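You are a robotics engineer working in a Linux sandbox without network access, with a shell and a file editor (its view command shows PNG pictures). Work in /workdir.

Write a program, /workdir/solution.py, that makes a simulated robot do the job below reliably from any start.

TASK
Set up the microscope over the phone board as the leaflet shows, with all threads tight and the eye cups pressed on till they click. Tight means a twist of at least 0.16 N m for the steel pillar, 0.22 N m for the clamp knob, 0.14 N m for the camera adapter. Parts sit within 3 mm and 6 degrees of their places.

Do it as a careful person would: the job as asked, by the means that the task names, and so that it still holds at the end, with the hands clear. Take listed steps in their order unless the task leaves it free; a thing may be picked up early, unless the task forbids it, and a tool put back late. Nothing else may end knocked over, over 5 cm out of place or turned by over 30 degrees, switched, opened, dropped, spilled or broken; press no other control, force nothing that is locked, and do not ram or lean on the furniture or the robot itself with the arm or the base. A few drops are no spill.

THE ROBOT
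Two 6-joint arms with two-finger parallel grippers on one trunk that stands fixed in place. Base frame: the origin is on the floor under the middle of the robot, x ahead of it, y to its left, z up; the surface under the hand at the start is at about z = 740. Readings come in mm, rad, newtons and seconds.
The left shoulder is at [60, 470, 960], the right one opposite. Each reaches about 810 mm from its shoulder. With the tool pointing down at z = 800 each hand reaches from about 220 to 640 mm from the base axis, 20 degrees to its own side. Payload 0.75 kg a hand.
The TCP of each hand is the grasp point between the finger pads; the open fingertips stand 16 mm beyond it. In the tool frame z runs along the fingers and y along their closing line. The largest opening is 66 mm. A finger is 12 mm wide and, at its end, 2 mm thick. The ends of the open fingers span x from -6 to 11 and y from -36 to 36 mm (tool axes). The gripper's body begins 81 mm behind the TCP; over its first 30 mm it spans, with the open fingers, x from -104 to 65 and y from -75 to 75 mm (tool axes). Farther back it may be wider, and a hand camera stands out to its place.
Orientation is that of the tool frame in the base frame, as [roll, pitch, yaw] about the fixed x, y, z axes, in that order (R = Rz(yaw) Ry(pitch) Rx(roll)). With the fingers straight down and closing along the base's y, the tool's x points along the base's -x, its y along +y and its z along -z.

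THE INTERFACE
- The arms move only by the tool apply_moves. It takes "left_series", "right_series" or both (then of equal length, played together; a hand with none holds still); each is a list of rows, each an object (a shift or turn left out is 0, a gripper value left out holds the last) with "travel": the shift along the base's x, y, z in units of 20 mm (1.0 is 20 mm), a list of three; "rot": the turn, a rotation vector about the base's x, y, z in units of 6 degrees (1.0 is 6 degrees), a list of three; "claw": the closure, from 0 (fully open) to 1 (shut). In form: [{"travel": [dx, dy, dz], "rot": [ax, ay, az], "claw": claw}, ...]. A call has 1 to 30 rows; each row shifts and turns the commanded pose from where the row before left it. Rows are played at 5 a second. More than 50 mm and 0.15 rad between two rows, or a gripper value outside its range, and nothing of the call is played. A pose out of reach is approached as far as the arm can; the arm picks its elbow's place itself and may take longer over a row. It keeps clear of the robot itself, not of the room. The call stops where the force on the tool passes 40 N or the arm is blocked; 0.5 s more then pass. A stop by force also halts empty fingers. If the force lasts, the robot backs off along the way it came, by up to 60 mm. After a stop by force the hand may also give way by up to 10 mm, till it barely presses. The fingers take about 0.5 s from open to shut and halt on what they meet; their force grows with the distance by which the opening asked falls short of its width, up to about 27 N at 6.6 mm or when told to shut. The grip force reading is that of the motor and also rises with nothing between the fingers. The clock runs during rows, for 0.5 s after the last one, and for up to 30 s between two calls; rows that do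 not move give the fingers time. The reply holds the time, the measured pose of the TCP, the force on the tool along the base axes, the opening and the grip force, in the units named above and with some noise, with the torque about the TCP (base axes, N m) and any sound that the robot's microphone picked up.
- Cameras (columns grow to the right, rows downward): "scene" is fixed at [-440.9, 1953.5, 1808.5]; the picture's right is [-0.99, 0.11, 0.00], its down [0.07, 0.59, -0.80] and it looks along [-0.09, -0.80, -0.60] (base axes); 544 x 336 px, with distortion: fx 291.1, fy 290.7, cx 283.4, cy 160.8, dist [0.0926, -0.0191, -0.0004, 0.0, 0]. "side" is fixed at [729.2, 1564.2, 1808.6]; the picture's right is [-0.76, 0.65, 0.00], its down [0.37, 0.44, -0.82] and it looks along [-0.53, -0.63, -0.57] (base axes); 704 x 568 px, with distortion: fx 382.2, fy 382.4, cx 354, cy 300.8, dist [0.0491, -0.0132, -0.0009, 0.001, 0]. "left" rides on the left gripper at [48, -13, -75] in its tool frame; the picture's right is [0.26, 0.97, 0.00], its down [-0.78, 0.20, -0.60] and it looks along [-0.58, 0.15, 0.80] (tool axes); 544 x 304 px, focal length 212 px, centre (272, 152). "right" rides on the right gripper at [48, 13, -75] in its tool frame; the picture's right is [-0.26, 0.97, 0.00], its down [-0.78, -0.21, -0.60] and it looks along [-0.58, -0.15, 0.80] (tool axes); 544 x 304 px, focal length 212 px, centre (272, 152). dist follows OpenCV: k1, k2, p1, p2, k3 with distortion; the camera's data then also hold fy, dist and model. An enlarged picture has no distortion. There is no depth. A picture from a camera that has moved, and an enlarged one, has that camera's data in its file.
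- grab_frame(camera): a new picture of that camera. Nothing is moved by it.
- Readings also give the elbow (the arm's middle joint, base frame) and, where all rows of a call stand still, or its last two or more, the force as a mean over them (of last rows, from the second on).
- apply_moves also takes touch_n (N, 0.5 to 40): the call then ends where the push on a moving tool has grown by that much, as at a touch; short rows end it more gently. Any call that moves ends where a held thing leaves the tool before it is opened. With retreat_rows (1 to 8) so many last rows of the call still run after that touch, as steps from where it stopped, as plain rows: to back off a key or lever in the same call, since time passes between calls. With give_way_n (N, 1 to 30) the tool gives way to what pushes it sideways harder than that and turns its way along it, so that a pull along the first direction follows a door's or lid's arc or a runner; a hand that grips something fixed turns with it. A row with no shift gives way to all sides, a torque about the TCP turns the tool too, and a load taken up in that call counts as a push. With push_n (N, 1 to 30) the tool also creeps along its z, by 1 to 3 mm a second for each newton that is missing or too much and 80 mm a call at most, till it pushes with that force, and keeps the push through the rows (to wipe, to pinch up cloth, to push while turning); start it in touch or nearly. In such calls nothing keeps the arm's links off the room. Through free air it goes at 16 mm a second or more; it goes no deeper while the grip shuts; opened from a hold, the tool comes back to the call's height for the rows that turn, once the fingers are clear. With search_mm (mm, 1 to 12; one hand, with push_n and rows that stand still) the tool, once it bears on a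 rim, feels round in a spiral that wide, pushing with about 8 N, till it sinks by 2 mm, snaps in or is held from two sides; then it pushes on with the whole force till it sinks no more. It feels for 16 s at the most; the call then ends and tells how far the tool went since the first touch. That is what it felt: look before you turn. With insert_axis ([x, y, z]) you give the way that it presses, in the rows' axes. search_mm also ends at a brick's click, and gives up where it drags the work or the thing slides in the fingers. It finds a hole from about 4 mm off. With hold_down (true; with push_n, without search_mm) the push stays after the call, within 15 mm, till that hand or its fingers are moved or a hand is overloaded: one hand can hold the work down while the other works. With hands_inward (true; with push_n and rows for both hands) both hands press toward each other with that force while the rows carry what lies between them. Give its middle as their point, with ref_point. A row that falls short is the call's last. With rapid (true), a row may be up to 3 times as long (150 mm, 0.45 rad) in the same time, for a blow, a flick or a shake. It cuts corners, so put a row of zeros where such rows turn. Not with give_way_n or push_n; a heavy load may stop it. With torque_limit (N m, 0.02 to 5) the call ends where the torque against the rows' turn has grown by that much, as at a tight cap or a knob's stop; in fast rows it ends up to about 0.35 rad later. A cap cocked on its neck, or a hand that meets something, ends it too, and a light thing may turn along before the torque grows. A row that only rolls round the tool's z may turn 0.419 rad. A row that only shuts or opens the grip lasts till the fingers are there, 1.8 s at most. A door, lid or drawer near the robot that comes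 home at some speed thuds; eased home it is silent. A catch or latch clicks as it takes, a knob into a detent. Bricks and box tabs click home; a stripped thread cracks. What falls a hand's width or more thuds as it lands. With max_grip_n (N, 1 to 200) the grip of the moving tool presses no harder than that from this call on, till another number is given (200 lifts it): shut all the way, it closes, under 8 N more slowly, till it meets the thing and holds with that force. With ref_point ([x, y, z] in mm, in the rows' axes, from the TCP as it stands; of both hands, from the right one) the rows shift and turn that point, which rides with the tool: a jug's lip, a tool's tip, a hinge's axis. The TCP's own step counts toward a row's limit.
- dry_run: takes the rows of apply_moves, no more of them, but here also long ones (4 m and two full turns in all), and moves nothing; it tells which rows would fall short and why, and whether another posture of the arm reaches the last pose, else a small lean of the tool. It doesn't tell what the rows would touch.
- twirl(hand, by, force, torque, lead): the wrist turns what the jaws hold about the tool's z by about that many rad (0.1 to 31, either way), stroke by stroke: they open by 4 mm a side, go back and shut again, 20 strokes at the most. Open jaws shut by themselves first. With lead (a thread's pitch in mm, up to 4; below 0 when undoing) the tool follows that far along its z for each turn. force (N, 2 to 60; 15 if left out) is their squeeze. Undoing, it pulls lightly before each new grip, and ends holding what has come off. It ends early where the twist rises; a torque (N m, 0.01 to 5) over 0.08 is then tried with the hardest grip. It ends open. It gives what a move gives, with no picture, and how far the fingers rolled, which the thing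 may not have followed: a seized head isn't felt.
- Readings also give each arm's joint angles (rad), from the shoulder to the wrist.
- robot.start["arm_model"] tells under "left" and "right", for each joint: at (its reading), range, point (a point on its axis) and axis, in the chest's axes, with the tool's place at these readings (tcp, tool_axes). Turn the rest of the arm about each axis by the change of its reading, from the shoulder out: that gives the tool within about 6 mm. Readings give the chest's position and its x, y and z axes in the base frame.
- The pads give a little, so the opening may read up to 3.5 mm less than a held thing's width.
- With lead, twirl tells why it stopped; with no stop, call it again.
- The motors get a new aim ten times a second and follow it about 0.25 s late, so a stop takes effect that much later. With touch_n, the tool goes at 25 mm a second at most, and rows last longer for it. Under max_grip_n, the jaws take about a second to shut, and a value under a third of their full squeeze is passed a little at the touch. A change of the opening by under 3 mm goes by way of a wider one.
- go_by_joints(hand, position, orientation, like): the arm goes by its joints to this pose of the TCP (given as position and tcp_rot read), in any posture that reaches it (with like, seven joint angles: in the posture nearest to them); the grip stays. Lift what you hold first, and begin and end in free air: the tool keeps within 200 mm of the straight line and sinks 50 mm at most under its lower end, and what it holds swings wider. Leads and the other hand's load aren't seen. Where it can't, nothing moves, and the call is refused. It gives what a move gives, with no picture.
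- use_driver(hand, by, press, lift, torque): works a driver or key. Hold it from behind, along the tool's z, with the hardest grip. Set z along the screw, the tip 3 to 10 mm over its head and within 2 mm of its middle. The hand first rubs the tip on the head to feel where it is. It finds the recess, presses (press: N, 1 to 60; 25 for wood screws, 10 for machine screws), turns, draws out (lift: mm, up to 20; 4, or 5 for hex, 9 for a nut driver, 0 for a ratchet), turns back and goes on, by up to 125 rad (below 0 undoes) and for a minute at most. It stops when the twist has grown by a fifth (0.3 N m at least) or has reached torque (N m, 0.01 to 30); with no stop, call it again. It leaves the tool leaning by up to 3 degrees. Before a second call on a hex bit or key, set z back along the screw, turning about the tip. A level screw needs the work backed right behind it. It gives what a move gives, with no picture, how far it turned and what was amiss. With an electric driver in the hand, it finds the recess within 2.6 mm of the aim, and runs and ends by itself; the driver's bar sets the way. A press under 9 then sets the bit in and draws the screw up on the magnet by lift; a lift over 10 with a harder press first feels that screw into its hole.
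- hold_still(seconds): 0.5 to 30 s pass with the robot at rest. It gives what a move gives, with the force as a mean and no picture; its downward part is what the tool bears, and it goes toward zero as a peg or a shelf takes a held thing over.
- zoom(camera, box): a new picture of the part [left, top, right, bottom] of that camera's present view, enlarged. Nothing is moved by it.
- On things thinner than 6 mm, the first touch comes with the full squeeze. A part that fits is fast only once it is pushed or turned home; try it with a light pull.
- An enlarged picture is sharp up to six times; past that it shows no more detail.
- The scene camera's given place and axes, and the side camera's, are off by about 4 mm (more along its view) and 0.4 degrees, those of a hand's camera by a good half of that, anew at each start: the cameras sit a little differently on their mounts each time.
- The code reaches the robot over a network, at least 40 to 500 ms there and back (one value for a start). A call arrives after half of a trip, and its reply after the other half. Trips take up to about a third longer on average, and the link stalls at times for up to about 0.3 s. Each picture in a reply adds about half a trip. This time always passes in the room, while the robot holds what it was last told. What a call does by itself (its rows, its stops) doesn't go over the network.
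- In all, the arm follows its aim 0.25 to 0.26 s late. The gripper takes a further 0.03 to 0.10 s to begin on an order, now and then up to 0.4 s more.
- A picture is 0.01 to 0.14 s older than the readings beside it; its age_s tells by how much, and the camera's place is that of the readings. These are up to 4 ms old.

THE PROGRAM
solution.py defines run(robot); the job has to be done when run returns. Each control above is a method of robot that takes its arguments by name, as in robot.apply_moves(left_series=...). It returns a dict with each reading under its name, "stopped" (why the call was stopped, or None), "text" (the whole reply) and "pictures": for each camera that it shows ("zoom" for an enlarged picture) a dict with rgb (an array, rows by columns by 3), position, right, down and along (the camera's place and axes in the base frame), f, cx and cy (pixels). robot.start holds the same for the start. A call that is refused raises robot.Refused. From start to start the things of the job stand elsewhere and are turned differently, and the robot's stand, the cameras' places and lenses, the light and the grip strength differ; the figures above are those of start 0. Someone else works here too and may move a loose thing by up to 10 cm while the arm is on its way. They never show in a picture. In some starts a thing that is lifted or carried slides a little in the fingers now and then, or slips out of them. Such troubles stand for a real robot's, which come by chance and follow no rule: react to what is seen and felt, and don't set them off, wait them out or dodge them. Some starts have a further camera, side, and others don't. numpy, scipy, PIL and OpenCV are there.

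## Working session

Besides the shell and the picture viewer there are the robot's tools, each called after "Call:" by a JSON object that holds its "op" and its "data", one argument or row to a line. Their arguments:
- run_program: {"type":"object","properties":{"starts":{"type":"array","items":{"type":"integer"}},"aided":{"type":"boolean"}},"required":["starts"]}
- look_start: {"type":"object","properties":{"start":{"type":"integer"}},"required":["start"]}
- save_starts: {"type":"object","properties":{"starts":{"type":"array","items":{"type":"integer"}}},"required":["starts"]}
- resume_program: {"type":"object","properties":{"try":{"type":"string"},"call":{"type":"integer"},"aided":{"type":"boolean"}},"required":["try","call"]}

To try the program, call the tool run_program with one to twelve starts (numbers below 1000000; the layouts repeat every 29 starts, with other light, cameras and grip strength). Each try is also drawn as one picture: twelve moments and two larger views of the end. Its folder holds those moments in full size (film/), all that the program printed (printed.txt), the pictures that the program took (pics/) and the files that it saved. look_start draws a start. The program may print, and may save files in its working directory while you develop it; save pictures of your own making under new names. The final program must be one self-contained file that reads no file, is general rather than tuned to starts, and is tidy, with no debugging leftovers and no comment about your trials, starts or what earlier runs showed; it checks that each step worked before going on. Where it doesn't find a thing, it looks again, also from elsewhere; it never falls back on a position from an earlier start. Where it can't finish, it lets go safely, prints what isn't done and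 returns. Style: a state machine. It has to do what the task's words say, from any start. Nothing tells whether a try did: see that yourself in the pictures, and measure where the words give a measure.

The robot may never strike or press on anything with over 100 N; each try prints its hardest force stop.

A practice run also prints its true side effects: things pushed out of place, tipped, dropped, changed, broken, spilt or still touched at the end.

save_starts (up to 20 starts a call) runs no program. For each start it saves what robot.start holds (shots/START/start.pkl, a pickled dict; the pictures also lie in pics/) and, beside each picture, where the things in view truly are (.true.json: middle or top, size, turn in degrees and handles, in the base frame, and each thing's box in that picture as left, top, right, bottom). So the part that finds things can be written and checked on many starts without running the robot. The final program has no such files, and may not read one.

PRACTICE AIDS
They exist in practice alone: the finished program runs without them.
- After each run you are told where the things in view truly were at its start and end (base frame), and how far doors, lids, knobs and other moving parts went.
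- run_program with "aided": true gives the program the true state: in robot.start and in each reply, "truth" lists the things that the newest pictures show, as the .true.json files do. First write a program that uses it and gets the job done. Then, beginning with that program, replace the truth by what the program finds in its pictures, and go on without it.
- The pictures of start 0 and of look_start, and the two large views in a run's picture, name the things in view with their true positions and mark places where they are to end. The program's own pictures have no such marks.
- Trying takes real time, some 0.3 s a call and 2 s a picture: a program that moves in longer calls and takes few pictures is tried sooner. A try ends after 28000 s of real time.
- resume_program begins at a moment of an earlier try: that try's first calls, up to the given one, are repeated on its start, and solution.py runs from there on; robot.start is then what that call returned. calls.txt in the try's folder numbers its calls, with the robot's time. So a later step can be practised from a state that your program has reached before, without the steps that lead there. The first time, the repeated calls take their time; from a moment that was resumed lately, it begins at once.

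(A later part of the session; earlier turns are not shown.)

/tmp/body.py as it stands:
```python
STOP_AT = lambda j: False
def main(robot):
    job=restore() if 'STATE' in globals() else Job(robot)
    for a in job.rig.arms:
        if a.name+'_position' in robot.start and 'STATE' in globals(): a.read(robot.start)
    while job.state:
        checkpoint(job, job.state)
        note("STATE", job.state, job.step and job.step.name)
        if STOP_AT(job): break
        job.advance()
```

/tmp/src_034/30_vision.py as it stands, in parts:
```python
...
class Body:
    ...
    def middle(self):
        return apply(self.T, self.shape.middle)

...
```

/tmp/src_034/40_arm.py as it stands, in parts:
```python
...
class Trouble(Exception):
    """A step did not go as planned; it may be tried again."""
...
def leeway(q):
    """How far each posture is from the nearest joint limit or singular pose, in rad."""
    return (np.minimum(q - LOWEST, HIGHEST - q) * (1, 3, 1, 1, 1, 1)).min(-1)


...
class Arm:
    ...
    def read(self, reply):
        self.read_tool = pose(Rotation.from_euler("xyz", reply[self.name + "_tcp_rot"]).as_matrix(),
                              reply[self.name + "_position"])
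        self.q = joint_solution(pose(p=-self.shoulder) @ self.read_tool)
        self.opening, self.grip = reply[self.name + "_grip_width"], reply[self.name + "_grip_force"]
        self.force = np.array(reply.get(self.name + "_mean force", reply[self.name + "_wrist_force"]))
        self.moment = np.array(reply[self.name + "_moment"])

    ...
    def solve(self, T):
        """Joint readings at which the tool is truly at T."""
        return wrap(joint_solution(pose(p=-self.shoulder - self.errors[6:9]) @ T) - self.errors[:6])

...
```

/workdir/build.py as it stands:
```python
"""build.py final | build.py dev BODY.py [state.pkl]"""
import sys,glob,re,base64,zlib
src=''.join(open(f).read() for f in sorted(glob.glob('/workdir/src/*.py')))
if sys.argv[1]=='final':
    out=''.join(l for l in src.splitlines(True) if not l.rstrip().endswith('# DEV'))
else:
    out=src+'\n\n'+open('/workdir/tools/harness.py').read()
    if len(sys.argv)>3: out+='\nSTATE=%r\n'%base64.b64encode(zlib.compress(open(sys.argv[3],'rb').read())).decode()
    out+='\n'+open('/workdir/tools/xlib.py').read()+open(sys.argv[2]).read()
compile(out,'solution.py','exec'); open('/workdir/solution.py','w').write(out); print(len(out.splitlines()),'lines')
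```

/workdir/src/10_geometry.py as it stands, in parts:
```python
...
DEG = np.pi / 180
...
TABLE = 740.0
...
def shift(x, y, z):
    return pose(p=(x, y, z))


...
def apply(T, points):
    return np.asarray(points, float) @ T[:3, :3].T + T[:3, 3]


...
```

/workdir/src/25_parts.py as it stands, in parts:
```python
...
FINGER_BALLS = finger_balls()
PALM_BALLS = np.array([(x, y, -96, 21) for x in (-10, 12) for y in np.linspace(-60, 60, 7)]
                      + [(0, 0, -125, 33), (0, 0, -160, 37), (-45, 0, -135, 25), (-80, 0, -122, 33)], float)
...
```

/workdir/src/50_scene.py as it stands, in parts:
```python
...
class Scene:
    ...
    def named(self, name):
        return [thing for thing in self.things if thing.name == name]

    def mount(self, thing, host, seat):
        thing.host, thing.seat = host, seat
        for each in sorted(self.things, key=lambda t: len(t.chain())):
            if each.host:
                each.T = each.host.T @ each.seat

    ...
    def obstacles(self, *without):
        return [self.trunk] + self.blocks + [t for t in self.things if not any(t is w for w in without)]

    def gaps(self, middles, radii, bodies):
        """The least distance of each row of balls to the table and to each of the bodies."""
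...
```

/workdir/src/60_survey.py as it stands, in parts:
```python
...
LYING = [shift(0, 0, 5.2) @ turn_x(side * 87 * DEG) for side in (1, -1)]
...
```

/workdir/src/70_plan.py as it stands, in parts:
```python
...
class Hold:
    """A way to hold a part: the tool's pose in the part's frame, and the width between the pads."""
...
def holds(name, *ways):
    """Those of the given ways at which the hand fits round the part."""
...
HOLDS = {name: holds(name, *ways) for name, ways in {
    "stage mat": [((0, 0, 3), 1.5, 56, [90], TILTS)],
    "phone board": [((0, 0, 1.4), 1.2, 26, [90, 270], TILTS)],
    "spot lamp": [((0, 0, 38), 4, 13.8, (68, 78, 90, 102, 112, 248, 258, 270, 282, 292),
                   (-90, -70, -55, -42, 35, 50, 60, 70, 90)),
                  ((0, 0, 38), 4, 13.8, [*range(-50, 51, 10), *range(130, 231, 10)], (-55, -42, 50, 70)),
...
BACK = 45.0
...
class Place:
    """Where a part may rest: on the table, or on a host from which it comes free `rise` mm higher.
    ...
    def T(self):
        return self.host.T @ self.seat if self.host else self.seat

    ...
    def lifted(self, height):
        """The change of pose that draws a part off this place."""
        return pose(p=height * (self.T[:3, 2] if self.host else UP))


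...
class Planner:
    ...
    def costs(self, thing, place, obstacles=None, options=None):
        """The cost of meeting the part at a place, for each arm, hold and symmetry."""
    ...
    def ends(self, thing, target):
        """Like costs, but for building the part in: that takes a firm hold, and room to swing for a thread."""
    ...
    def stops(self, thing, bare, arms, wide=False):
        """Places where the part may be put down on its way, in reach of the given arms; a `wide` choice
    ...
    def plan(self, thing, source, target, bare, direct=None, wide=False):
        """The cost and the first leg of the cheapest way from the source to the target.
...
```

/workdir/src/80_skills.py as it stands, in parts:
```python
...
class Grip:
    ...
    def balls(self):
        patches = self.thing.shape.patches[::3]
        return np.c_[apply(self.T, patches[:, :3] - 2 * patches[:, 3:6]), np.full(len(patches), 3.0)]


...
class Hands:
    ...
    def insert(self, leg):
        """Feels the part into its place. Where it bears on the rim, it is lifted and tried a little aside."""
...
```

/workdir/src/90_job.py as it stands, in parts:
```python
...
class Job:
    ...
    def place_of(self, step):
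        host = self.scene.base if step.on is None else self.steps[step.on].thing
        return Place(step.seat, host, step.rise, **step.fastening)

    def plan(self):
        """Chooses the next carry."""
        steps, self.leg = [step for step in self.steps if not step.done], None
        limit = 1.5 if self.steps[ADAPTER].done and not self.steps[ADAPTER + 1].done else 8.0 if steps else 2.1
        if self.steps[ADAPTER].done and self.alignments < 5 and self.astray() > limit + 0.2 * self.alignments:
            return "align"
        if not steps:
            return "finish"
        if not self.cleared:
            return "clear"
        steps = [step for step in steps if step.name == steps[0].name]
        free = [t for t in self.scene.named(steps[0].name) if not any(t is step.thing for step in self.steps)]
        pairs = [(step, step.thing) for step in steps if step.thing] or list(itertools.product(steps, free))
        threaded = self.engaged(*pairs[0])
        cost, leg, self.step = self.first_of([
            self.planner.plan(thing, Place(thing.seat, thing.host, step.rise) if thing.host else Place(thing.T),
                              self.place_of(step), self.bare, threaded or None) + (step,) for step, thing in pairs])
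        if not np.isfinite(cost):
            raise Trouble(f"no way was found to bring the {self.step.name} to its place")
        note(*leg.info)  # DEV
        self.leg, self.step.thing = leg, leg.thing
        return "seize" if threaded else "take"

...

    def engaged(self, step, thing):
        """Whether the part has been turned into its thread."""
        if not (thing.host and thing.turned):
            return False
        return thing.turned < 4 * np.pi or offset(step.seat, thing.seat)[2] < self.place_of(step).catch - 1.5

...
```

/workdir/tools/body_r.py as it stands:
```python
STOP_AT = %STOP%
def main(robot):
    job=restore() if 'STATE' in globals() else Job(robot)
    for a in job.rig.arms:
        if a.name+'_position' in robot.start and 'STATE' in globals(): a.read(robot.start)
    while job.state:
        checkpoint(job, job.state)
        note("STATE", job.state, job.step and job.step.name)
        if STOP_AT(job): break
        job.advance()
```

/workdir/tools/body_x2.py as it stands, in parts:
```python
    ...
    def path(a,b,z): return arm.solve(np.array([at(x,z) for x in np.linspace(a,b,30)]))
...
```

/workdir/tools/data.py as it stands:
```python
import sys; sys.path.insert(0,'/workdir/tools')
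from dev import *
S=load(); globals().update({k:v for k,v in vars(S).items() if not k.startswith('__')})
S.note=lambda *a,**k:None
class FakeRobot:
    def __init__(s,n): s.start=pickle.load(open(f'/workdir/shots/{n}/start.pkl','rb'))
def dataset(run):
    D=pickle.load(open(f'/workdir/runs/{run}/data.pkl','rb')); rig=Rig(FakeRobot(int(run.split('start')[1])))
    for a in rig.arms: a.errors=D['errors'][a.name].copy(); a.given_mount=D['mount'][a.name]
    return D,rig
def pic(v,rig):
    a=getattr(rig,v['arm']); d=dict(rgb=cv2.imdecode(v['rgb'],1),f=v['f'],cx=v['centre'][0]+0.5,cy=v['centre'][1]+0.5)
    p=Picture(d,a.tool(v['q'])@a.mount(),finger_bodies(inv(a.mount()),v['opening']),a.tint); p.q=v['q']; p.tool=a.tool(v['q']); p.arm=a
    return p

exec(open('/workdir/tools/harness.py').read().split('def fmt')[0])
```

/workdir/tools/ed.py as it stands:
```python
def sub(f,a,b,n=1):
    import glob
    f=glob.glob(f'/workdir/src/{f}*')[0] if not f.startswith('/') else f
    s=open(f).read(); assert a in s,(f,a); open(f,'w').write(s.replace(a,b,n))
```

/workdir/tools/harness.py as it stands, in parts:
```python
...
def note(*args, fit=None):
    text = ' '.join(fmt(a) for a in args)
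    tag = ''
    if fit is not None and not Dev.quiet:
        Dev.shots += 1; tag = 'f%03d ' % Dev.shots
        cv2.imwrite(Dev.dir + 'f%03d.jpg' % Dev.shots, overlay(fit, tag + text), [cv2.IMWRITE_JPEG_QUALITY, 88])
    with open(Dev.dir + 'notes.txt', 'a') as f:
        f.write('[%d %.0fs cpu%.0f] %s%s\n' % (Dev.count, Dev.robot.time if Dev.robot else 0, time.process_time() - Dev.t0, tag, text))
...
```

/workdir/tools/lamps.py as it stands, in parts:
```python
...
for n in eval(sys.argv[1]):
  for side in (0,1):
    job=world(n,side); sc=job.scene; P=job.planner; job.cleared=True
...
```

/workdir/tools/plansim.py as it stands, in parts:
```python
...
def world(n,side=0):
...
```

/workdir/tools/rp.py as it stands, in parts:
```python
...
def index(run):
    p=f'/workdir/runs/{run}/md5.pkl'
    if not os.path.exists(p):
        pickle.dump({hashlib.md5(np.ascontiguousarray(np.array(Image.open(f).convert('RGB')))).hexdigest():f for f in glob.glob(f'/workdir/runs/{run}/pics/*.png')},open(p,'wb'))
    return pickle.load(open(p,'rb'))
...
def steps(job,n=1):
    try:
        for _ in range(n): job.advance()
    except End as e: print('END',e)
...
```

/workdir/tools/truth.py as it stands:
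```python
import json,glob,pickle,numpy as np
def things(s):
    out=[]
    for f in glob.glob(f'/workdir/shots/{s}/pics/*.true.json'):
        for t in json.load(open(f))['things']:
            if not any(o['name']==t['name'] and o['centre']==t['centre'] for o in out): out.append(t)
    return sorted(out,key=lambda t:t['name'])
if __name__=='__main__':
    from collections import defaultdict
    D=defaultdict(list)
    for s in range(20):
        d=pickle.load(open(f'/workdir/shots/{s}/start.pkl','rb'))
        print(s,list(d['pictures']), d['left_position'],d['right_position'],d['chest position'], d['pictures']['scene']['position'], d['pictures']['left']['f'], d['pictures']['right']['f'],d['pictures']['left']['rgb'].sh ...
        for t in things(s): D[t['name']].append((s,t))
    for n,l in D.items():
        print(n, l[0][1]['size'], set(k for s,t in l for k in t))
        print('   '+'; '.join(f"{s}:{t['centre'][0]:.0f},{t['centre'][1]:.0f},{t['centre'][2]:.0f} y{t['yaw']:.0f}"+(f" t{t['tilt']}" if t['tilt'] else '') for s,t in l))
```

```bash
cd /workdir && cat > /tmp/l1.py <<'E'
import sys; sys.path.insert(0,'/workdir/tools')
from plansim import *
S.note=lambda *a,**k:None
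for n in (0,2):
    job=world(n,0); sc=job.scene; P=job.planner; job.cleared=True
    for s in job.steps[:2]:
        s.thing=sc.named(s.name)[0]; sc.mount(s.thing,job.place_of(s).host,s.seat); s.done=True
    H=HOLDS['spot lamp']
    def nm(k,h):
        z=H[h].T[:3,2]; return '%s%d/%d'%('rl'[k],H[h].tilt,round(np.arctan2(-z[1],-z[0])/DEG))
    def best(c,m=8):
        c=c.min(2); idx=np.argsort(c.ravel())[:m]
        return ' '.join('%s(%.0f)'%(nm(*np.unravel_index(i,c.shape)),c.ravel()[i]) for i in idx if np.isfinite(c.ravel()[i]))
    print('LAYOUT',n,len(H))
    lamps=sc.named('spot lamp')
    for t in lamps: print('src',t.middle[:2].astype(int),'z',t.T[:3,2].round(2),best(P.costs(t,Place(t.T)),14))
    for s in job.steps[2:4]: print('tgt',best(P.ends(lamps[0],job.place_of(s)),20))
    t=lamps[0]
    for arms in ([P.arms[0]],P.arms):
      st=P.stops(t,job.bare,arms,True); print(len(st))
      for p in st[:40:4]+[p for p in st if p.host]: print('  stop',p.T[:3,3].astype(int),p.T[:3,2].round(1),p.T[:3,0].round(1),best(P.costs(t,p),7))
E
tools/py /tmp/l1.py | cut -c1-260
```

```text
LAYOUT 0 142
src [ 694 -357] z [ 0.81 -0.59  0.05] r-110/90(3) r110/90(3) r-130/90(4) r-110/105(8) r-90/112(8) r90/112(9) r110/105(9) r130/90(12) r-130/105(14)
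src [ 281 -260] z [-0.63 -0.78  0.05] r-90/102(4) r90/102(5) r-70/78(5) r70/78(7) r-90/112(11) r90/112(18)
tgt r50/0(0) r-42/0(0) r-55/-78(0) r-55/-68(1) r-55/-102(1) r60/-102(1) r70/-78(2) r70/-90(2) r70/-68(2) l50/-180(2) l-42/180(2) l-42/-170(2) l60/-102(2) l50/-170(2) l-55/-102(2) l50/170(2) l-42/170(2) l60/-112(3) l-42/-160(3) l70/-160(3)
tgt r-42/-160(0) r50/-160(0) r-42/-150(0) r-42/-170(0) r50/-150(0) r-55/50(1) r50/-170(1) r-55/-160(1) r-55/-170(1) r-55/-150(1) r70/-170(1) r-55/40(1) r50/-180(1) r-42/180(1) r70/-160(2) r-42/-140(2) r-55/68(2) r70/50(2) r-55/180(3) r70/68(3)
279
  stop [ 500 -274  745] [ 0.  -1.   0.1] [1. 0. 0.] r90/90(2) r-90/90(3) r-90/78(3) r90/78(3) r-70/90(4) r90/102(4) r-70/78(5)
  stop [ 470 -338  745] [0.9 0.5 0.1] [-0.5  0.9  0. ] r70/90(2) r90/90(2) r90/102(3) r-90/102(3) r70/78(4) r70/102(4) r90/78(5)
  stop [ 540 -332  745] [-0.9  0.5  0.1] [-0.5 -0.9  0. ] r-90/90(2) r-110/90(2) r110/90(2) r-90/102(3) r-90/78(4) r90/102(4) r90/90(5)
  stop [300 -47 745] [ 0.5 -0.9  0.1] [0.9 0.5 0. ] r-90/90(2) r90/90(2) r110/90(2) r-110/90(2) r-70/90(2) l110/90(2) r-90/78(3)
  stop [ 306 -117  745] [0.5 0.9 0.1] [-0.9  0.5  0. ] r90/90(2) r70/90(2) l70/90(3) l-70/90(3) r90/78(3) r90/102(3) l90/78(3)
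  stop [364 -77 745] [-1.   0.   0.1] [-0. -1.  0.] r-90/90(2) r90/90(2) r-70/90(2) r110/90(2) r-110/90(2) r90/102(3) r-90/102(3)
  stop [ 462 -227  745] [ 0.5 -0.9  0.1] [0.9 0.5 0. ] r70/90(2) r-70/90(2) r-70/78(4) r70/78(4) r70/102(5) r-70/102(6) r60/102(7)
  stop [ 468 -297  745] [0.5 0.9 0.1] [-0.9  0.5  0. ] r70/90(3) r-70/90(3) r-70/102(5) r70/102(5) r90/102(6) r-130/90(7) r90/112(8)
  stop [ 526 -257  745] [-1.   0.   0.1] [-0. -1.  0.] r-110/90(3) r110/90(3) r-90/102(4) r-110/75(8) r110/105(10) r-90/68(10) r-90/112(11)
  stop [ 498 -335  745] [ 0.5 -0.9  0.1] [0.9 0.5 0. ] r70/90(2) r-70/90(2) r90/90(3) r90/78(3) r-90/78(3) r-90/90(3) r-70/78(4)
  stop [503   1 758] [0. 0. 1.] [1. 0. 0.] l50/-180(0) l-42/170(0) r50/-180(0) l-55/180(0) r-42/-170(0) r-55/180(0) l-42/180(0)
  stop [503   1 758] [0. 0. 1.] [0. 1. 0.] l50/0(0) r50/-180(0) l-42/0(0) r-42/180(0) r60/102(0) r50/170(0) l-55/78(0)
  stop [503   1 758] [0. 0. 1.] [-1.  0.  0.] l50/0(0) r50/0(0) l-55/0(0) r-55/0(0) l-42/0(0) r-42/0(0) l60/-102(1)
  stop [503   1 758] [0. 0. 1.] [-0. -1.  0.] l50/-180(0) r50/0(0) l-42/180(0) r-42/0(0) l-42/-170(0) l60/-102(0) l50/-170(0)
  stop [ 503 -131  758] [0. 0. 1.] [1. 0. 0.] r-42/140(0) r50/140(0) r-55/140(1) r-42/150(1) r50/150(1) r-55/150(1) r-55/-78(1)
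  stop [ 503 -131  758] [0. 0. 1.] [0. 1. 0.] r-42/-160(0) r50/-160(0) r-42/-150(0) r-42/-170(0) r50/-150(0) r-55/50(1) r50/-170(1)
  stop [ 503 -131  758] [0. 0. 1.] [-1.  0.  0.] r60/112(0) r-55/-40(1) r60/102(1) r-55/-30(1) r-55/102(1) r-55/112(1) r70/102(1)
  stop [ 503 -131  758] [0. 0. 1.] [-0. -1.  0.] r-42/-130(0) r50/-130(0) r-55/-130(1) r-42/-140(1) r-55/20(1) r50/-140(1) r-55/30(1)
131
  stop [284  -4 745] [ 0.  -1.   0.1] [1. 0. 0.] r-90/90(2) l90/90(2) r90/90(2) l-90/90(2) r-70/90(2) l110/90(2) l-110/90(2)
  stop [254 -68 745] [0.9 0.5 0.1] [-0.5  0.9  0. ] r90/90(2) l90/90(2) r-90/90(2) l-90/90(2) r70/90(2) l-70/90(2) l70/90(2)
  stop [324 -62 745] [-0.9  0.5  0.1] [-0.5 -0.9  0. ] r-90/90(2) r90/90(2) l90/90(2) r-70/90(2) l-90/90(2) r110/90(2) r-110/90(2)
  stop [356  31 745] [ 0.  -1.   0.1] [1. 0. 0.] l90/90(2) r-90/90(2) l-90/90(2) r90/90(2) r-70/90(2) r70/90(2) l-110/90(2)
  stop [326 -32 745] [0.9 0.5 0.1] [-0.5  0.9  0. ] r90/90(2) l-90/90(2) l90/90(2) r-90/90(2) r110/90(2) r-110/90(2) l110/90(2)
  stop [396 -26 745] [-0.9  0.5  0.1] [-0.5 -0.9  0. ] r90/90(2) r-90/90(2) l-70/90(2) r70/90(2) r-70/90(2) l70/90(2) l90/90(2)
  stop [318 -29 745] [ 0.5 -0.9  0.1] [0.9 0.5 0. ] r-90/90(2) r90/90(2) r-70/90(2) r110/90(2) r-110/90(2) l110/90(2) r-90/102(3)
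  stop [324 -99 745] [0.5 0.9 0.1] [-0.9  0.5  0. ] r90/90(2) r70/90(2) l70/90(2) l-70/90(2) r90/78(3) r90/102(3) l90/78(3)
  stop [382 -59 745] [-1.   0.   0.1] [-0. -1.  0.] r-90/90(2) r90/90(2) r-70/90(2) r70/90(2) l-70/90(2) r110/90(2) r-110/90(2)
  stop [264 -65 745] [ 0.5 -0.9  0.1] [0.9 0.5 0. ] r-90/90(2) r90/90(2) r-90/78(3) r-70/90(3) r90/78(3) r110/90(3) l110/90(3)
  stop [503   1 758] [0. 0. 1.] [1. 0. 0.] l50/-180(0) l-42/170(0) r50/-180(0) l-55/180(0) r-42/-170(0) r-55/180(0) l-42/180(0)
  stop [503   1 758] [0. 0. 1.] [0. 1. 0.] l50/0(0) r50/-180(0) l-42/0(0) r-42/180(0) r60/102(0) r50/170(0) l-55/78(0)
  stop [503   1 758] [0. 0. 1.] [-1.  0.  0.] l50/0(0) r50/0(0) l-55/0(0) r-55/0(0) l-42/0(0) r-42/0(0) l60/-102(1)
  stop [503   1 758] [0. 0. 1.] [-0. -1.  0.] l50/-180(0) r50/0(0) l-42/180(0) r-42/0(0) l-42/-170(0) l60/-102(0) l50/-170(0)
  stop [ 503 -131  758] [0. 0. 1.] [1. 0. 0.] r-42/140(0) r50/140(0) r-55/140(1) r-42/150(1) r50/150(1) r-55/150(1) r-55/-78(1)
  stop [ 503 -131  758] [0. 0. 1.] [0. 1. 0.] r-42/-160(0) r50/-160(0) r-42/-150(0) r-42/-170(0) r50/-150(0) r-55/50(1) r50/-170(1)
  stop [ 503 -131  758] [0. 0. 1.] [-1.  0.  0.] r60/112(0) r-55/-40(1) r60/102(1) r-55/-30(1) r-55/102(1) r-55/112(1) r70/102(1)
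  stop [ 503 -131  758] [0. 0. 1.] [-0. -1.  0.] r-42/-130(0) r50/-130(0) r-55/-130(1) r-42/-140(1) r-55/20(1) r50/-140(1) r-55/30(1)
LAYOUT 2 142
src [ 268 -239] z [-0.21  0.98  0.05] r90/90(2) r-90/90(2) r110/90(3) r-110/90(3) r90/102(3) r-90/102(3) r-70/90(3) r70/90(3) r-130/90(4) r130/90(4) r-70/102(4) r70/102(4) r60/102(7) r-55/102(7)
src [ 601 -482] z [-1.    0.02  0.05] r-90/90(2) r-70/90(2) r-90/102(3) r-90/78(3) r-70/102(4) r-70/78(4) r70/102(6) r70/78(6) r60/102(7) r-90/112(8) r-55/102(9) r-55/78(9) r90/112(10)
tgt r50/0(0) r-42/0(0) r-55/-20(1) r-55/-30(2) r-55/-68(2) l50/170(2) l70/-180(2) l-42/170(3) r70/-68(3) l50/-180(3) l-42/180(3) l-55/180(3) l70/170(3) r70/-30(3) l50/160(4) l-42/160(4) l70/-170(4) r70/-20(5) l-55/-170(9) l50/-170(9)
tgt r60/102(0) r-55/50(1) r-55/102(1) r-55/160(1) r50/160(1) r-42/160(1) r-55/150(1) r50/150(1) r-55/68(1) r-55/112(1) r60/112(1) r70/160(1) r-42/150(1) r-55/78(1) r-55/140(1) r70/68(2) r70/78(2) r50/140(2) r70/90(2) r50/170(2)
277
  stop [ 520 -341  745] [ 0.  -1.   0.1] [1. 0. 0.] r90/90(2) r-90/90(2) r-70/90(2) r70/90(2) r110/90(2) r-110/90(2) r-90/102(3)
  stop [ 490 -405  745] [0.9 0.5 0.1] [-0.5  0.9  0. ] r90/90(2) r-90/90(3) r70/90(3) r90/102(3) r-90/102(3) r90/78(3) r-110/90(4)
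  stop [ 560 -399  745] [-0.9  0.5  0.1] [-0.5 -0.9  0. ] r-90/90(2) r90/90(2) r-70/90(2) r70/90(2) r-110/90(2) r110/90(2) r-90/78(3)
  stop [ 520 -521  745] [ 0.  -1.   0.1] [1. 0. 0.] r-110/90(2) r-130/90(3) r130/90(3) r110/90(5) r-110/75(8) r-110/105(8) r-130/75(11)
  stop [ 490 -585  745] [0.9 0.5 0.1] [-0.5  0.9  0. ] r70/78(5) r-70/78(6) r-55/78(8) r90/68(9)
  stop [ 560 -579  745] [-0.9  0.5  0.1] [-0.5 -0.9  0. ] r70/102(5) r-70/102(5) r60/102(7) r90/112(8) r-90/112(9) r-55/102(9)
  stop [358 -89 745] [ 0.  -1.   0.1] [1. 0. 0.] r-90/90(2) r90/90(2) r-70/90(2) r70/90(2) r-110/90(3) r110/90(3) r-90/102(3)
  stop [ 328 -153  745] [0.9 0.5 0.1] [-0.5  0.9  0. ] r90/90(2) r70/90(3) r90/78(3) r-90/90(3) r90/102(3) r-90/78(3) r130/90(3)
  stop [ 398 -147  745] [-0.9  0.5  0.1] [-0.5 -0.9  0. ] r90/90(2) r-90/90(2) r70/90(2) r-70/90(3) r110/90(3) r-110/90(3) r90/102(3)
  stop [ 451 -328  745] [ 0.9 -0.5  0.1] [0.5 0.9 0. ] r90/90(2) r-90/90(2) r70/90(2) r-70/90(2) r110/90(2) r-110/90(3) r90/78(3)
  stop [505   6 758] [0. 0. 1.] [1. 0. 0.] l70/90(0) r60/-112(1) r-55/-112(1) r-42/-150(1) l70/78(2) r50/-150(2) r-55/-150(2)
  stop [505   6 758] [0. 0. 1.] [0. 1. 0.] r50/-180(0) r-42/180(0) r-42/170(0) r50/170(0) r50/-170(0) l70/0(0) r-42/160(1)
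  stop [505   6 758] [0. 0. 1.] [-1.  0.  0.] l60/-102(0) l70/-90(0) r-55/68(1) l70/-102(2) r-55/30(2) r60/102(2) r70/30(3)
  stop [505   6 758] [0. 0. 1.] [-0. -1.  0.] r50/0(0) r-42/0(0) l50/170(0) l70/-180(0) l-42/170(1) l50/-180(1) l-42/180(1)
  stop [ 505 -126  758] [0. 0. 1.] [1. 0. 0.] r50/160(0) r-42/150(0) r-42/160(0) r50/150(0) r50/170(0) r-42/170(0) r-42/140(0)
  stop [ 505 -126  758] [0. 0. 1.] [0. 1. 0.] r60/102(0) r-55/50(1) r-55/102(1) r-55/160(1) r50/160(1) r-42/160(1) r-55/150(1)
  stop [ 505 -126  758] [0. 0. 1.] [-1.  0.  0.] r50/0(0) r-55/0(0) r-42/0(0) r-55/-30(1) r-55/-40(1) r-55/68(1) r-55/20(1)
  stop [ 505 -126  758] [0. 0. 1.] [-0. -1.  0.] r60/-112(0) r60/-102(0) r-42/-130(0) r50/-130(0) r-55/-130(1) r-55/-78(1) r-55/-20(1)
130
  stop [286  36 745] [ 0.  -1.   0.1] [1. 0. 0.] l90/90(2) r-90/90(2) l-90/90(2) r90/90(2) r70/90(2) r-70/90(2) l110/90(3)
  stop [256 -27 745] [0.9 0.5 0.1] [-0.5  0.9  0. ] l-90/90(2) l90/90(2) r90/90(2) r-90/90(2) l-70/90(2) r-70/90(3) l110/90(3)
  stop [326 -21 745] [-0.9  0.5  0.1] [-0.5 -0.9  0. ] r90/90(2) r-90/90(2) l-90/90(2) l90/90(2) r-70/90(2) l-70/90(2) r110/90(3)
  stop [340  36 745] [ 0.  -1.   0.1] [1. 0. 0.] l90/90(2) r-90/90(2) l-90/90(2) r90/90(2) r70/90(2) r-70/90(2) l90/102(3)
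  stop [310 -27 745] [0.9 0.5 0.1] [-0.5  0.9  0. ] r-90/90(2) l-90/90(2) r90/102(3) r-90/78(3) l-90/78(3) l-110/90(3) l110/90(3)
  stop [380 -21 745] [-0.9  0.5  0.1] [-0.5 -0.9  0. ] l70/90(2) r70/90(2) l-70/90(3) r-70/90(3) r90/78(3) r-90/78(3) r-110/90(4)
  stop [286  90 745] [ 0.  -1.   0.1] [1. 0. 0.] l90/90(2) l-90/90(2) r-70/90(2) l70/90(2) r70/90(2) r90/90(3) r-90/90(3)
  stop [256  26 745] [0.9 0.5 0.1] [-0.5  0.9  0. ] l-90/90(2) r-90/90(2) l-70/90(2) l110/90(2) l90/90(3) l-90/102(3) r90/90(3)
  stop [326  32 745] [-0.9  0.5  0.1] [-0.5 -0.9  0. ] l-90/90(2) r90/90(2) r-90/90(2) l90/90(2) l-70/90(2) r-70/90(3) r-90/78(3)
  stop [340  90 745] [ 0.  -1.   0.1] [1. 0. 0.] r70/90(3) l70/90(3) l130/90(3) l-130/90(4) r-70/90(4) l-70/90(4) l70/102(5)
  stop [505   6 758] [0. 0. 1.] [1. 0. 0.] l70/90(0) r60/-112(1) r-55/-112(1) r-42/-150(1) l70/78(2) r50/-150(2) r-55/-150(2)
  stop [505   6 758] [0. 0. 1.] [0. 1. 0.] r50/-180(0) r-42/180(0) r-42/170(0) r50/170(0) r50/-170(0) l70/0(0) r-42/160(1)
  stop [505   6 758] [0. 0. 1.] [-1.  0.  0.] l60/-102(0) l70/-90(0) r-55/68(1) l70/-102(2) r-55/30(2) r60/102(2) r70/30(3)
  stop [505   6 758] [0. 0. 1.] [-0. -1.  0.] r50/0(0) r-42/0(0) l50/170(0) l70/-180(0) l-42/170(1) l50/-180(1) l-42/180(1)
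  stop [ 505 -126  758] [0. 0. 1.] [1. 0. 0.] r50/160(0) r-42/150(0) r-42/160(0) r50/150(0) r50/170(0) r-42/170(0) r-42/140(0)
  stop [ 505 -126  758] [0. 0. 1.] [0. 1. 0.] r60/102(0) r-55/50(1) r-55/102(1) r-55/160(1) r50/160(1) r-42/160(1) r-55/150(1)
  stop [ 505 -126  758] [0. 0. 1.] [-1.  0.  0.] r50/0(0) r-55/0(0) r-42/0(0) r-55/-30(1) r-55/-40(1) r-55/68(1) r-55/20(1)
  stop [ 505 -126  758] [0. 0. 1.] [-0. -1.  0.] r60/-112(0) r60/-102(0) r-42/-130(0) r50/-130(0) r-55/-130(1) r-55/-78(1) r-55/-20(1)
```

```bash
cd /workdir && time tools/py tools/lamps.py '(0,2)'; cat > /tmp/l2.py <<'E'
import sys; sys.path.insert(0,'/workdir/tools')
from plansim import *
S.note=lambda *a,**k:None
for n in eval(sys.argv[1]):
    job=world(n,0); sc=job.scene; P=job.planner; job.cleared=True
    for s in job.steps[:2]:
        s.thing=sc.named(s.name)[0]; sc.mount(s.thing,job.place_of(s).host,s.seat); s.done=True
    for s in job.steps[2:4]:
        for t in sc.named('spot lamp'):
            t0=time.time(); c,leg=P.plan(t,Place(t.T),job.place_of(s),job.bare); print(n,'LR'[int(s.seat[1,3]<0)],t.middle[:2].astype(int),'%.1f'%c,'%.1fs'%(time.time()-t0))
E
tools/py /tmp/l2.py '(0,2)'; nproc
```

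```text
0 0 29s r110/90(33;3,2)T l70/90(18;2,3)L l50/-180(3;0,2)L FAIL no way was found to 
0 1 13s r60/-102(20;7,4)L r50/-160(1;1,0)R r90/-90(17;3,2)T r70/-90(5;2,2)L
2 0 9s r70/90(6;3,2)R FAIL no way was found to 
2 1 7s r90/-90(28;2,2)T r70/-90(17;2,4)R r-55/-20(3;1,1)L r70/-102(17;4,4)R r50/160(1;0,1)R
0 L [ 694 -357] 33.0 6.7s
0 L [ 281 -260] 31.5 6.8s
0 R [ 694 -357] 30.9 6.9s
0 R [ 281 -260] 29.5 1.5s
2 L [ 268 -239] 27.7 1.3s
2 L [ 601 -482] 18.5 1.2s
2 R [ 268 -239] 6.2 0.0s
2 R [ 601 -482] 8.4 1.2s
2
real	0m58.759s
user	0m58.737s
sys	0m0.060s
```

```bash
cd /workdir && cat > /tmp/l3.py <<'E'
import sys; sys.path.insert(0,'/workdir/tools')
from plansim import *
S.note=lambda *a,**k:None
job=world(0,0); sc=job.scene; P=job.planner
arm=P.arms[0]
T=shift(400,-300,TABLE)@LYING[0]
print(apply(T,[(0,0,38),(0,0,50),(0,0,30)]))
for pt in (30,38,46):
  for bite in (4,3,2.2):
    row=[]
    for az in (90,78,68):
      for tilt in (90,70,60,50,40,-55,-45):
        h=Hold((0,0,pt),bite,13.8,az,tilt)
        fits=len(holds('spot lamp',((0,0,pt),bite,13.8,[az],[tilt])))
        finger=FINGER_BALLS+(0,h.opening/2,0,0); b=np.vstack([finger,finger*(1,-1,1,1),PALM_BALLS])
        g=(apply(T@h.T,b[:,:3])[:,2]-b[:,3]).min()-TABLE
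        row.append('%4.1f%s'%(g,' ' if fits else 'x'))
      row.append('|')
    print(pt,bite,''.join(row))
E
tools/py /tmp/l3.py
```

```text
[[ 400.   -337.95  747.19]
 [ 400.   -349.93  747.82]
 [ 400.   -329.96  746.77]]
30 4 -201.8 -187.2 -172.5 -153.6x-130.9x 1.0  0.7 |-198.1 -183.6 -169.3 -150.7 -128.5x-1.4 -1.7 |-189.3 -175.5 -161.8 -144.2 -123.0x-3.2 -3.5 |
30 3 -202.8 -188.1 -173.4 -154.3x-131.5x 1.9  1.4 |-199.0 -184.5 -170.1 -151.5 -129.1x-0.6 -1.0 |-190.2 -176.3 -162.6 -144.8 -123.6x-2.4 -2.8 |
30 2.2 -203.4 -187.6 -172.4 -152.8x-129.6x 0.9  0.0x|-199.7 -184.1 -169.2 -150.0x-127.2x-1.5 -2.4x|-190.8 -175.9 -161.7 -143.5 -121.8x-3.3 -4.1x|
38 4 -201.4 -186.7 -172.1x-153.1x-130.4x 1.4x 1.1x|-197.6 -183.2 -168.9 -150.3x-128.1x-1.0 -1.3x|-188.9 -175.1 -161.4 -143.7x-122.6x-2.8 -3.1x|
38 3 -202.4 -187.7 -172.9x-153.9x-131.1x 2.3x 1.8x|-198.6 -184.1 -169.7 -151.0x-128.7x-0.2 -0.6x|-189.8 -175.9 -162.2 -144.4x-123.2x-2.0 -2.4x|
38 2.2 -203.0 -187.2x-172.0x-152.4x-129.1x 1.4x 0.4x|-199.2 -183.7 -168.8x-149.6x-126.8x-1.1x-2.0x|-190.4 -175.5 -161.3x-143.0x-121.4x-2.8x-3.7x|
46 4 -201.0x-186.3x-171.7x-152.7x-130.0x 1.8x 1.5x|-197.2x-182.8x-168.5x-149.9x-127.7x-0.6x-0.9x|-188.5x-174.6x-161.0x-143.3x-122.2x-2.4x-2.7x|
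46 3 -202.0x-187.2x-172.5x-153.5x-130.6x 2.7x 2.3x|-198.2x-183.7x-169.3x-150.6x-128.3x 0.2x-0.2x|-189.4x-175.5x-161.8x-144.0x-122.7x-1.6x-2.0x|
46 2.2 -202.6x-186.8x-171.6x-152.0x-128.7x 1.8x 0.9x|-198.8x-183.3x-168.3x-149.2x-126.4x-0.6x-1.6x|-190.0x-175.1x-160.9x-142.6x-121.0x-2.4x-3.3x|
```

```bash
cd /workdir && sed -i 's/for pt in (30,38,46)/for pt in (24,26,28,30,33)/; s/for bite in (4,3,2.2)/for bite in (4,3)/; s/for az in (90,78,68)/for az in (270,262,278,258,282)/; s/for tilt in (90,70,60,50,40,-55,-45)/for tilt in (70,60,55,50,45)/' /tmp/l3.py && tools/py /tmp/l3.py
```

```text
[[ 400.   -337.95  747.19]
 [ 400.   -349.93  747.82]
 [ 400.   -329.96  746.77]]
24 4  1.4  0.9  0.6  0.5  0.3 |-0.3 -0.8 -1.0 -1.2 -1.3x|-0.3 -0.8 -1.0 -1.2 -1.3 |-1.0 -1.6 -1.8 -2.0 -2.1x|-1.0 -1.6 -1.8 -2.0 -2.1 |
24 3  2.4  1.8  1.5  1.3  1.1 | 0.7  0.1 -0.2 -0.4 -0.6x| 0.7  0.1 -0.2 -0.4 -0.6 |-0.1 -0.7 -1.0 -1.2 -1.4x|-0.1 -0.7 -1.0 -1.2 -1.4 |
26 4  1.5  1.0  0.8  0.6  0.4x|-0.1 -0.7 -0.9 -1.1 -1.2x|-0.1 -0.7 -0.9 -1.1 -1.2 |-0.9 -1.5 -1.7 -1.9 -2.0x|-0.9 -1.5 -1.7 -1.9 -2.0 |
26 3  2.5  1.9  1.6  1.4  1.2 | 0.8  0.2 -0.1 -0.3 -0.5x| 0.8  0.2 -0.1 -0.3 -0.5 |-0.0 -0.6 -0.8 -1.1 -1.3x|-0.0 -0.6 -0.8 -1.1 -1.3 |
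28 4  1.6  1.1  0.9  0.7  0.5x|-0.0 -0.6 -0.8 -1.0 -1.1x|-0.0 -0.6 -0.8 -1.0 -1.1x|-0.8 -1.4 -1.6 -1.8 -1.9x|-0.8 -1.4 -1.6 -1.8 -1.9x|
28 3  2.6  2.0  1.7  1.5  1.3x| 0.9  0.3  0.0 -0.2 -0.4x| 0.9  0.3  0.0 -0.2 -0.4x| 0.1 -0.5 -0.7 -1.0 -1.2x| 0.1 -0.5 -0.7 -1.0 -1.2x|
30 4  1.7  1.2  1.0  0.8x 0.6x| 0.1 -0.5 -0.7 -0.9x-1.0x| 0.1 -0.5 -0.7 -0.9 -1.0x|-0.7 -1.3 -1.5 -1.6 -1.8x|-0.7 -1.3 -1.5 -1.6 -1.8x|
30 3  2.7  2.1  1.8  1.6x 1.4x| 1.0  0.4  0.2 -0.1x-0.3x| 1.0  0.4  0.2 -0.1 -0.3x| 0.2 -0.4 -0.6 -0.9 -1.1x| 0.2 -0.4 -0.6 -0.9 -1.1x|
33 4  1.9  1.3  1.1  0.9x 0.8x| 0.2 -0.3 -0.5x-0.7x-0.9x| 0.2 -0.3 -0.5 -0.7x-0.9x|-0.6 -1.1 -1.3x-1.5x-1.6x|-0.6 -1.1 -1.3 -1.5x-1.6x|
33 3  2.8  2.2  2.0  1.7x 1.5x| 1.2  0.6  0.3x 0.1x-0.1x| 1.2  0.6  0.3  0.1x-0.1x| 0.4 -0.2 -0.5x-0.7x-0.9x| 0.4 -0.2 -0.5 -0.7x-0.9x|
```

```bash
cd /workdir && cat > /tmp/e1.py <<'E'
import sys; sys.path.insert(0,'/workdir/tools')
from ed import sub
sub('70','''                   (-90, -70, -55, -42, 35, 50, 60, 70, 90)),
''','''                   (-90, -70, -42, 35, 50, 70, 90)),
                  ((0, 0, 28), 3.2, 13.8, (68, 80, 90, 100, 112, 248, 260, 270, 280, 292), (-58, -50, 50, 60)),
''')
sub('90','''        return ways[-1] if 20 < ways[-1][0] < np.inf else ways[0]''','''        cost, leg, step = ways[-1]
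        return ways[-1] if np.isfinite(cost) and leg.target.seat is not step.seat else ways[0]''')
E
tools/py /tmp/e1.py && python3 build.py dev tools/body_full.py >/dev/null 2>&1; cat tools/new.sh; cat tools/data.py | head -30
```

```text
#!/bin/bash
# new.sh 'lambda job: ...' [body]
python3 - "${1:-lambda j: False}" "${2:-/workdir/tools/body_r.py}" <<'PY'
import sys
open('/tmp/body.py','w').write(open(sys.argv[2]).read().replace('%STOP%',sys.argv[1]))
PY
cd /workdir; python3 build.py dev /tmp/body.py
import sys; sys.path.insert(0,'/workdir/tools')
from dev import *
S=load(); globals().update({k:v for k,v in vars(S).items() if not k.startswith('__')})
S.note=lambda *a,**k:None
class FakeRobot:
    def __init__(s,n): s.start=pickle.load(open(f'/workdir/shots/{n}/start.pkl','rb'))
def dataset(run):
    D=pickle.load(open(f'/workdir/runs/{run}/data.pkl','rb')); rig=Rig(FakeRobot(int(run.split('start')[1])))
    for a in rig.arms: a.errors=D['errors'][a.name].copy(); a.given_mount=D['mount'][a.name]
    return D,rig
def pic(v,rig):
    a=getattr(rig,v['arm']); d=dict(rgb=cv2.imdecode(v['rgb'],1),f=v['f'],cx=v['centre'][0]+0.5,cy=v['centre'][1]+0.5)
    p=Picture(d,a.tool(v['q'])@a.mount(),finger_bodies(inv(a.mount()),v['opening']),a.tint); p.q=v['q']; p.tool=a.tool(v['q']); p.arm=a
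    return p

exec(open('/workdir/tools/harness.py').read().split('def fmt')[0])
```

```bash
cd /workdir && tools/new.sh 'lambda j: False'; (tools/py tools/lamps.py 'range(0,20,2)' > /tmp/la.txt 2>&1 &) ; time tools/py tools/lamps.py 'range(1,20,2)' > /tmp/lb.txt 2>&1; sleep 20; cat /tmp/la.txt /tmp/lb.txt | sort -n | awk '$2==0' | cut -c1-200;  cat /tmp/la.txt /tmp/lb.txt | grep -c FAIL
```

```text
2832 lines
0 0 30s r-110/90(30;3,2)T r50/90(15;3,3)L r50/0(1;0,0)L FAIL no way was found to 
1 0 3s r50/90(15;3,3)R r50/0(1;0,0)L r-58/90(5;2,2)R
2 0 3s r70/78(18;6,4)R r50/0(1;0,0)L r70/90(6;3,2)R
3 0 3s r60/80(23;6,8)L r50/0(1;1,0)L r-58/90(7;4,2)R
4 0 13s r-90/68(39;9,8)T r50/90(14;2,3)L r50/0(1;0,0)L r60/90(6;4,1)R
5 0 6s r-90/90(26;2,2)T r50/90(15;3,3)L r50/0(1;0,0)L r60/90(4;2,1)R
6 0 9s r90/102(27;3,3)T r50/90(14;2,3)L r50/0(1;0,0)L r-90/90(16;2,2)T r60/90(5;2,2)R
7 0 4s r70/90(15;2,4)R r50/0(1;0,0)L r60/90(5;2,1)R
8 0 3s r50/90(15;3,3)L r50/0(1;0,0)L r60/90(5;2,2)R
9 0 11s r110/90(29;3,2)T r50/90(15;2,3)L r50/0(1;0,0)L r90/90(15;2,2)T r50/90(4;2,1)R
10 0 4s r50/90(15;3,3)L r50/0(1;0,0)L r70/90(7;4,2)R
11 0 3s r50/90(16;4,3)L r50/0(1;0,0)L r60/90(4;2,1)R
12 0 4s r-50/80(21;6,5)L r50/0(2;1,0)L r60/90(5;3,2)R
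13 0 4s r70/78(17;5,3)R r50/0(1;0,0)L r60/80(8;6,1)R
15 0 3s r50/90(14;2,3)L r50/0(1;0,0)L r60/90(5;3,2)R
17 0 5s r70/78(16;5,3)R r50/0(1;0,0)L r50/90(5;3,2)R
19 0 7s r90/90(17;3,2)T r60/90(5;2,2)R r50/80(24;7,4)L l50/-90(5;1,3)L
1
real	1m50.799s
user	1m49.784s
sys	0m0.115s
```

```bash
cd /workdir && cat /tmp/la.txt | sort -n | awk '$2==0 && $1>12' | cut -c1-200; cat /tmp/la.txt /tmp/lb.txt | grep FAIL; cat > /tmp/l4.py <<'E'
import sys; sys.path.insert(0,'/workdir/tools')
from plansim import *
S.note=lambda *a,**k:None
job=world(0,0); sc=job.scene; P=job.planner
for t in sc.things: print(t.name,t.middle.astype(int),end='; ')
print()
t=sc.named('spot lamp')[0]; pl=job.place_of(job.steps[3]); H=HOLDS['spot lamp']
for h in H:
    z=h.T[:3,2]; az=round(np.arctan2(-z[1],-z[0])/DEG)
    if 66<az<114 and abs(h.tilt) in (50,58,60,70):
      for arm in P.arms[:1]:
        tools=np.array([pl.T@h.T@shift(0,0,-BACK),pl.T@h.T,pl.lifted(40)@pl.T@h.T]); q=arm.solve(tools)
        b=arm.balls(q,h.opening); g={o.name if hasattr(o,'name') else 'blk':sc.gaps(*b,[o])[1:].min(initial=50) for o in sc.obstacles(t)}
        w=min(g,key=g.get)
        print(az,h.tilt,h.point[2],'lee %.2f'%leeway(q).min(),w,'%.0f'%g[w],'table %.0f'%sc.gaps(*b,[])[0].min())
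E
tools/py /tmp/l4.py
```

```text
14 0 4s r60/90(16;3,4)R r50/0(1;0,0)L r50/90(5;3,2)R
0 0 30s r-110/90(30;3,2)T r50/90(15;3,3)L r50/0(1;0,0)L FAIL no way was found to 
base [518 -65 757]; leaflet [796   0 870]; blue camera [ 492 -520  767]; brass washer [339 136 742]; camera adapter [ 352 -351  757]; clamp knob [372 195 751]; eye cup [ 573 -416  748]; eye cup [ 537 -212  748]; eyepiece [ 463 -360  765]; eyepiece [ 605 -320  765]; focus arm [533 160 760]; microscope head [ 386 -227  803]; phone board [395 301 754]; board rest [395 301 746]; red collar [662 104 752]; spot lamp [ 694 -357  747]; spot lamp [ 281 -260  747]; stage mat [319  42 744]; steel pillar [677 208 826]; 
68 -70 38.0 lee 0.69 microscope head 8 table -9
78 -70 38.0 lee 0.82 microscope head -12 table -9
90 -70 38.0 lee 0.79 microscope head -27 table -9
102 -70 38.0 lee 0.66 microscope head -21 table -9
112 -70 38.0 lee 0.34 microscope head -29 table -9
68 70 38.0 lee 0.66 base 3 table 21
78 70 38.0 lee 0.55 microscope head -11 table 21
90 70 38.0 lee 0.38 microscope head -29 table 21
102 70 38.0 lee 0.20 microscope head -21 table 21
112 70 38.0 lee 0.05 microscope head -27 table 21
68 -58 28.0 lee 0.83 microscope head 5 table 14
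68 -50 28.0 lee 0.84 microscope head -0 table 36
80 -58 28.0 lee 0.74 microscope head -17 table 14
80 -50 28.0 lee 0.65 microscope head -16 table 36
90 -58 28.0 lee 0.60 microscope head -24 table 14
90 -50 28.0 lee 0.50 microscope head -15 table 36
100 -58 28.0 lee 0.47 microscope head -21 table 14
100 -50 28.0 lee 0.35 microscope head -21 table 36
112 -58 28.0 lee 0.34 microscope head -24 table 14
112 -50 28.0 lee 0.17 microscope head -20 table 36
68 50 28.0 lee 0.84 microscope head -0 table 41
68 60 28.0 lee 0.78 microscope head 4 table 30
80 50 28.0 lee 0.65 microscope head -17 table 41
80 60 28.0 lee 0.69 microscope head -17 table 30
90 50 28.0 lee 0.49 microscope head -16 table 41
90 60 28.0 lee 0.57 microscope head -23 table 30
100 50 28.0 lee 0.35 microscope head -21 table 41
100 60 28.0 lee 0.42 microscope head -20 table 30
112 50 28.0 lee 0.16 microscope head -15 table 41
112 60 28.0 lee 0.18 microscope head -24 table 30
```

```bash
cd /workdir && cat > /tmp/e2.py <<'E'
import sys,re; sys.path.insert(0,'/workdir/tools')
from ed import sub
s=open('/workdir/src/90_job.py').read()
a=s.index('        threaded = self.engaged(*pairs[0])'); b=s.index('    def engaged(')
s=s[:a]+'''        ways = [self.way(*pair) for pair in pairs]
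        costs = [cost + self.sequel(*pair, pairs) for (cost, _), pair in zip(ways, pairs)]
        self.step = pairs[np.argmin(costs)][0]
        if not np.isfinite(min(costs)):
            raise Trouble(f"no way was found to bring the {self.step.name} to its place")
        self.leg = ways[np.argmin(costs)][1]
        self.step.thing = self.leg.thing
        note(*self.leg.info)  # DEV
        return "seize" if self.engaged(self.step, self.leg.thing) else "take"

    def way(self, step, thing):
        source = Place(thing.seat, thing.host, step.rise) if thing.host else Place(thing.T)
        return self.planner.plan(thing, source, self.place_of(step), self.bare, self.engaged(step, thing) or None)

    def sequel(self, step, thing, pairs):
        """The cost of bringing a part's twin to the other place, once this one is built in."""
        for other_step, twin in pairs:
            if other_step is not step and twin is not thing:
                last = thing.T
                self.scene.mount(thing, self.place_of(step).host, step.seat)
                cost = self.way(other_step, twin)[0]
                thing.T, thing.host, thing.seat = last, None, None
                return min(cost, 100)
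        return 0

'''+s[b:]
open('/workdir/src/90_job.py','w').write(s)
E
tools/py /tmp/e2.py; tools/new.sh 'lambda j: False'; sed -i 's/for side in (0,1)/for side in (0,)/' tools/lamps.py; (tools/py tools/lamps.py 'range(0,20,2)' > /tmp/la.txt 2>&1 &) ; time tools/py tools/lamps.py 'range(1,20,2)' > /tmp/lb.txt 2>&1; sleep 45; cat /tmp/la.txt /tmp/lb.txt | sort -n | cut -c1-200
```

```text
2837 lines
0 0 62s r-58/80(20;6,4)L r50/-170(2;0,1)R r110/90(33;3,3)T l50/90(17;3,3)L l50/-180(3;0,2)L
1 0 6s r50/90(15;3,3)R r50/0(1;0,0)L r-58/90(5;2,2)R
2 0 19s r70/78(18;6,4)R r50/0(1;0,0)L r70/90(6;3,2)R
3 0 6s r60/80(23;6,8)L r50/0(1;1,0)L r-58/90(7;4,2)R
4 0 23s r70/78(16;4,3)R r50/0(1;0,0)L r-90/68(28;8,8)T r60/90(4;2,1)R
5 0 15s r-90/90(26;2,2)T r50/90(15;3,3)L r50/0(1;0,0)L r60/90(4;2,1)R
6 0 19s r90/102(27;3,3)T r50/90(14;2,3)L r50/0(1;0,0)L r-90/90(16;2,2)T r60/90(5;2,2)R
7 0 7s r70/90(15;2,4)R r50/0(1;0,0)L r60/90(5;2,1)R
8 0 6s r50/90(15;3,3)L r50/0(1;0,0)L r60/90(5;2,2)R
9 0 25s r90/90(25;2,2)T r50/90(15;2,3)L r50/0(1;0,0)L r110/90(19;3,2)T r50/90(4;2,1)R
10 0 8s r50/90(15;3,3)L r50/0(1;0,0)L r70/90(7;4,2)R
11 0 6s r50/90(16;4,3)L r50/0(1;0,0)L r60/90(4;2,1)R
12 0 6s r-50/80(21;6,5)L r50/0(2;1,0)L r60/90(5;3,2)R
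13 0 18s r70/78(17;5,3)R r50/0(1;0,0)L r60/80(8;6,1)R
14 0 7s r60/90(16;3,4)R r50/0(1;0,0)L r50/90(5;3,2)R
15 0 6s r50/90(14;2,3)L r50/0(1;0,0)L r60/90(5;3,2)R
17 0 8s r70/78(16;5,3)R r50/0(1;0,0)L r50/90(5;3,2)R
19 0 11s r50/90(17;5,3)L r50/0(1;0,0)L r90/90(16;3,2)T r60/90(5;2,2)R
real	1m49.371s
user	1m48.717s
sys	0m0.072s
```

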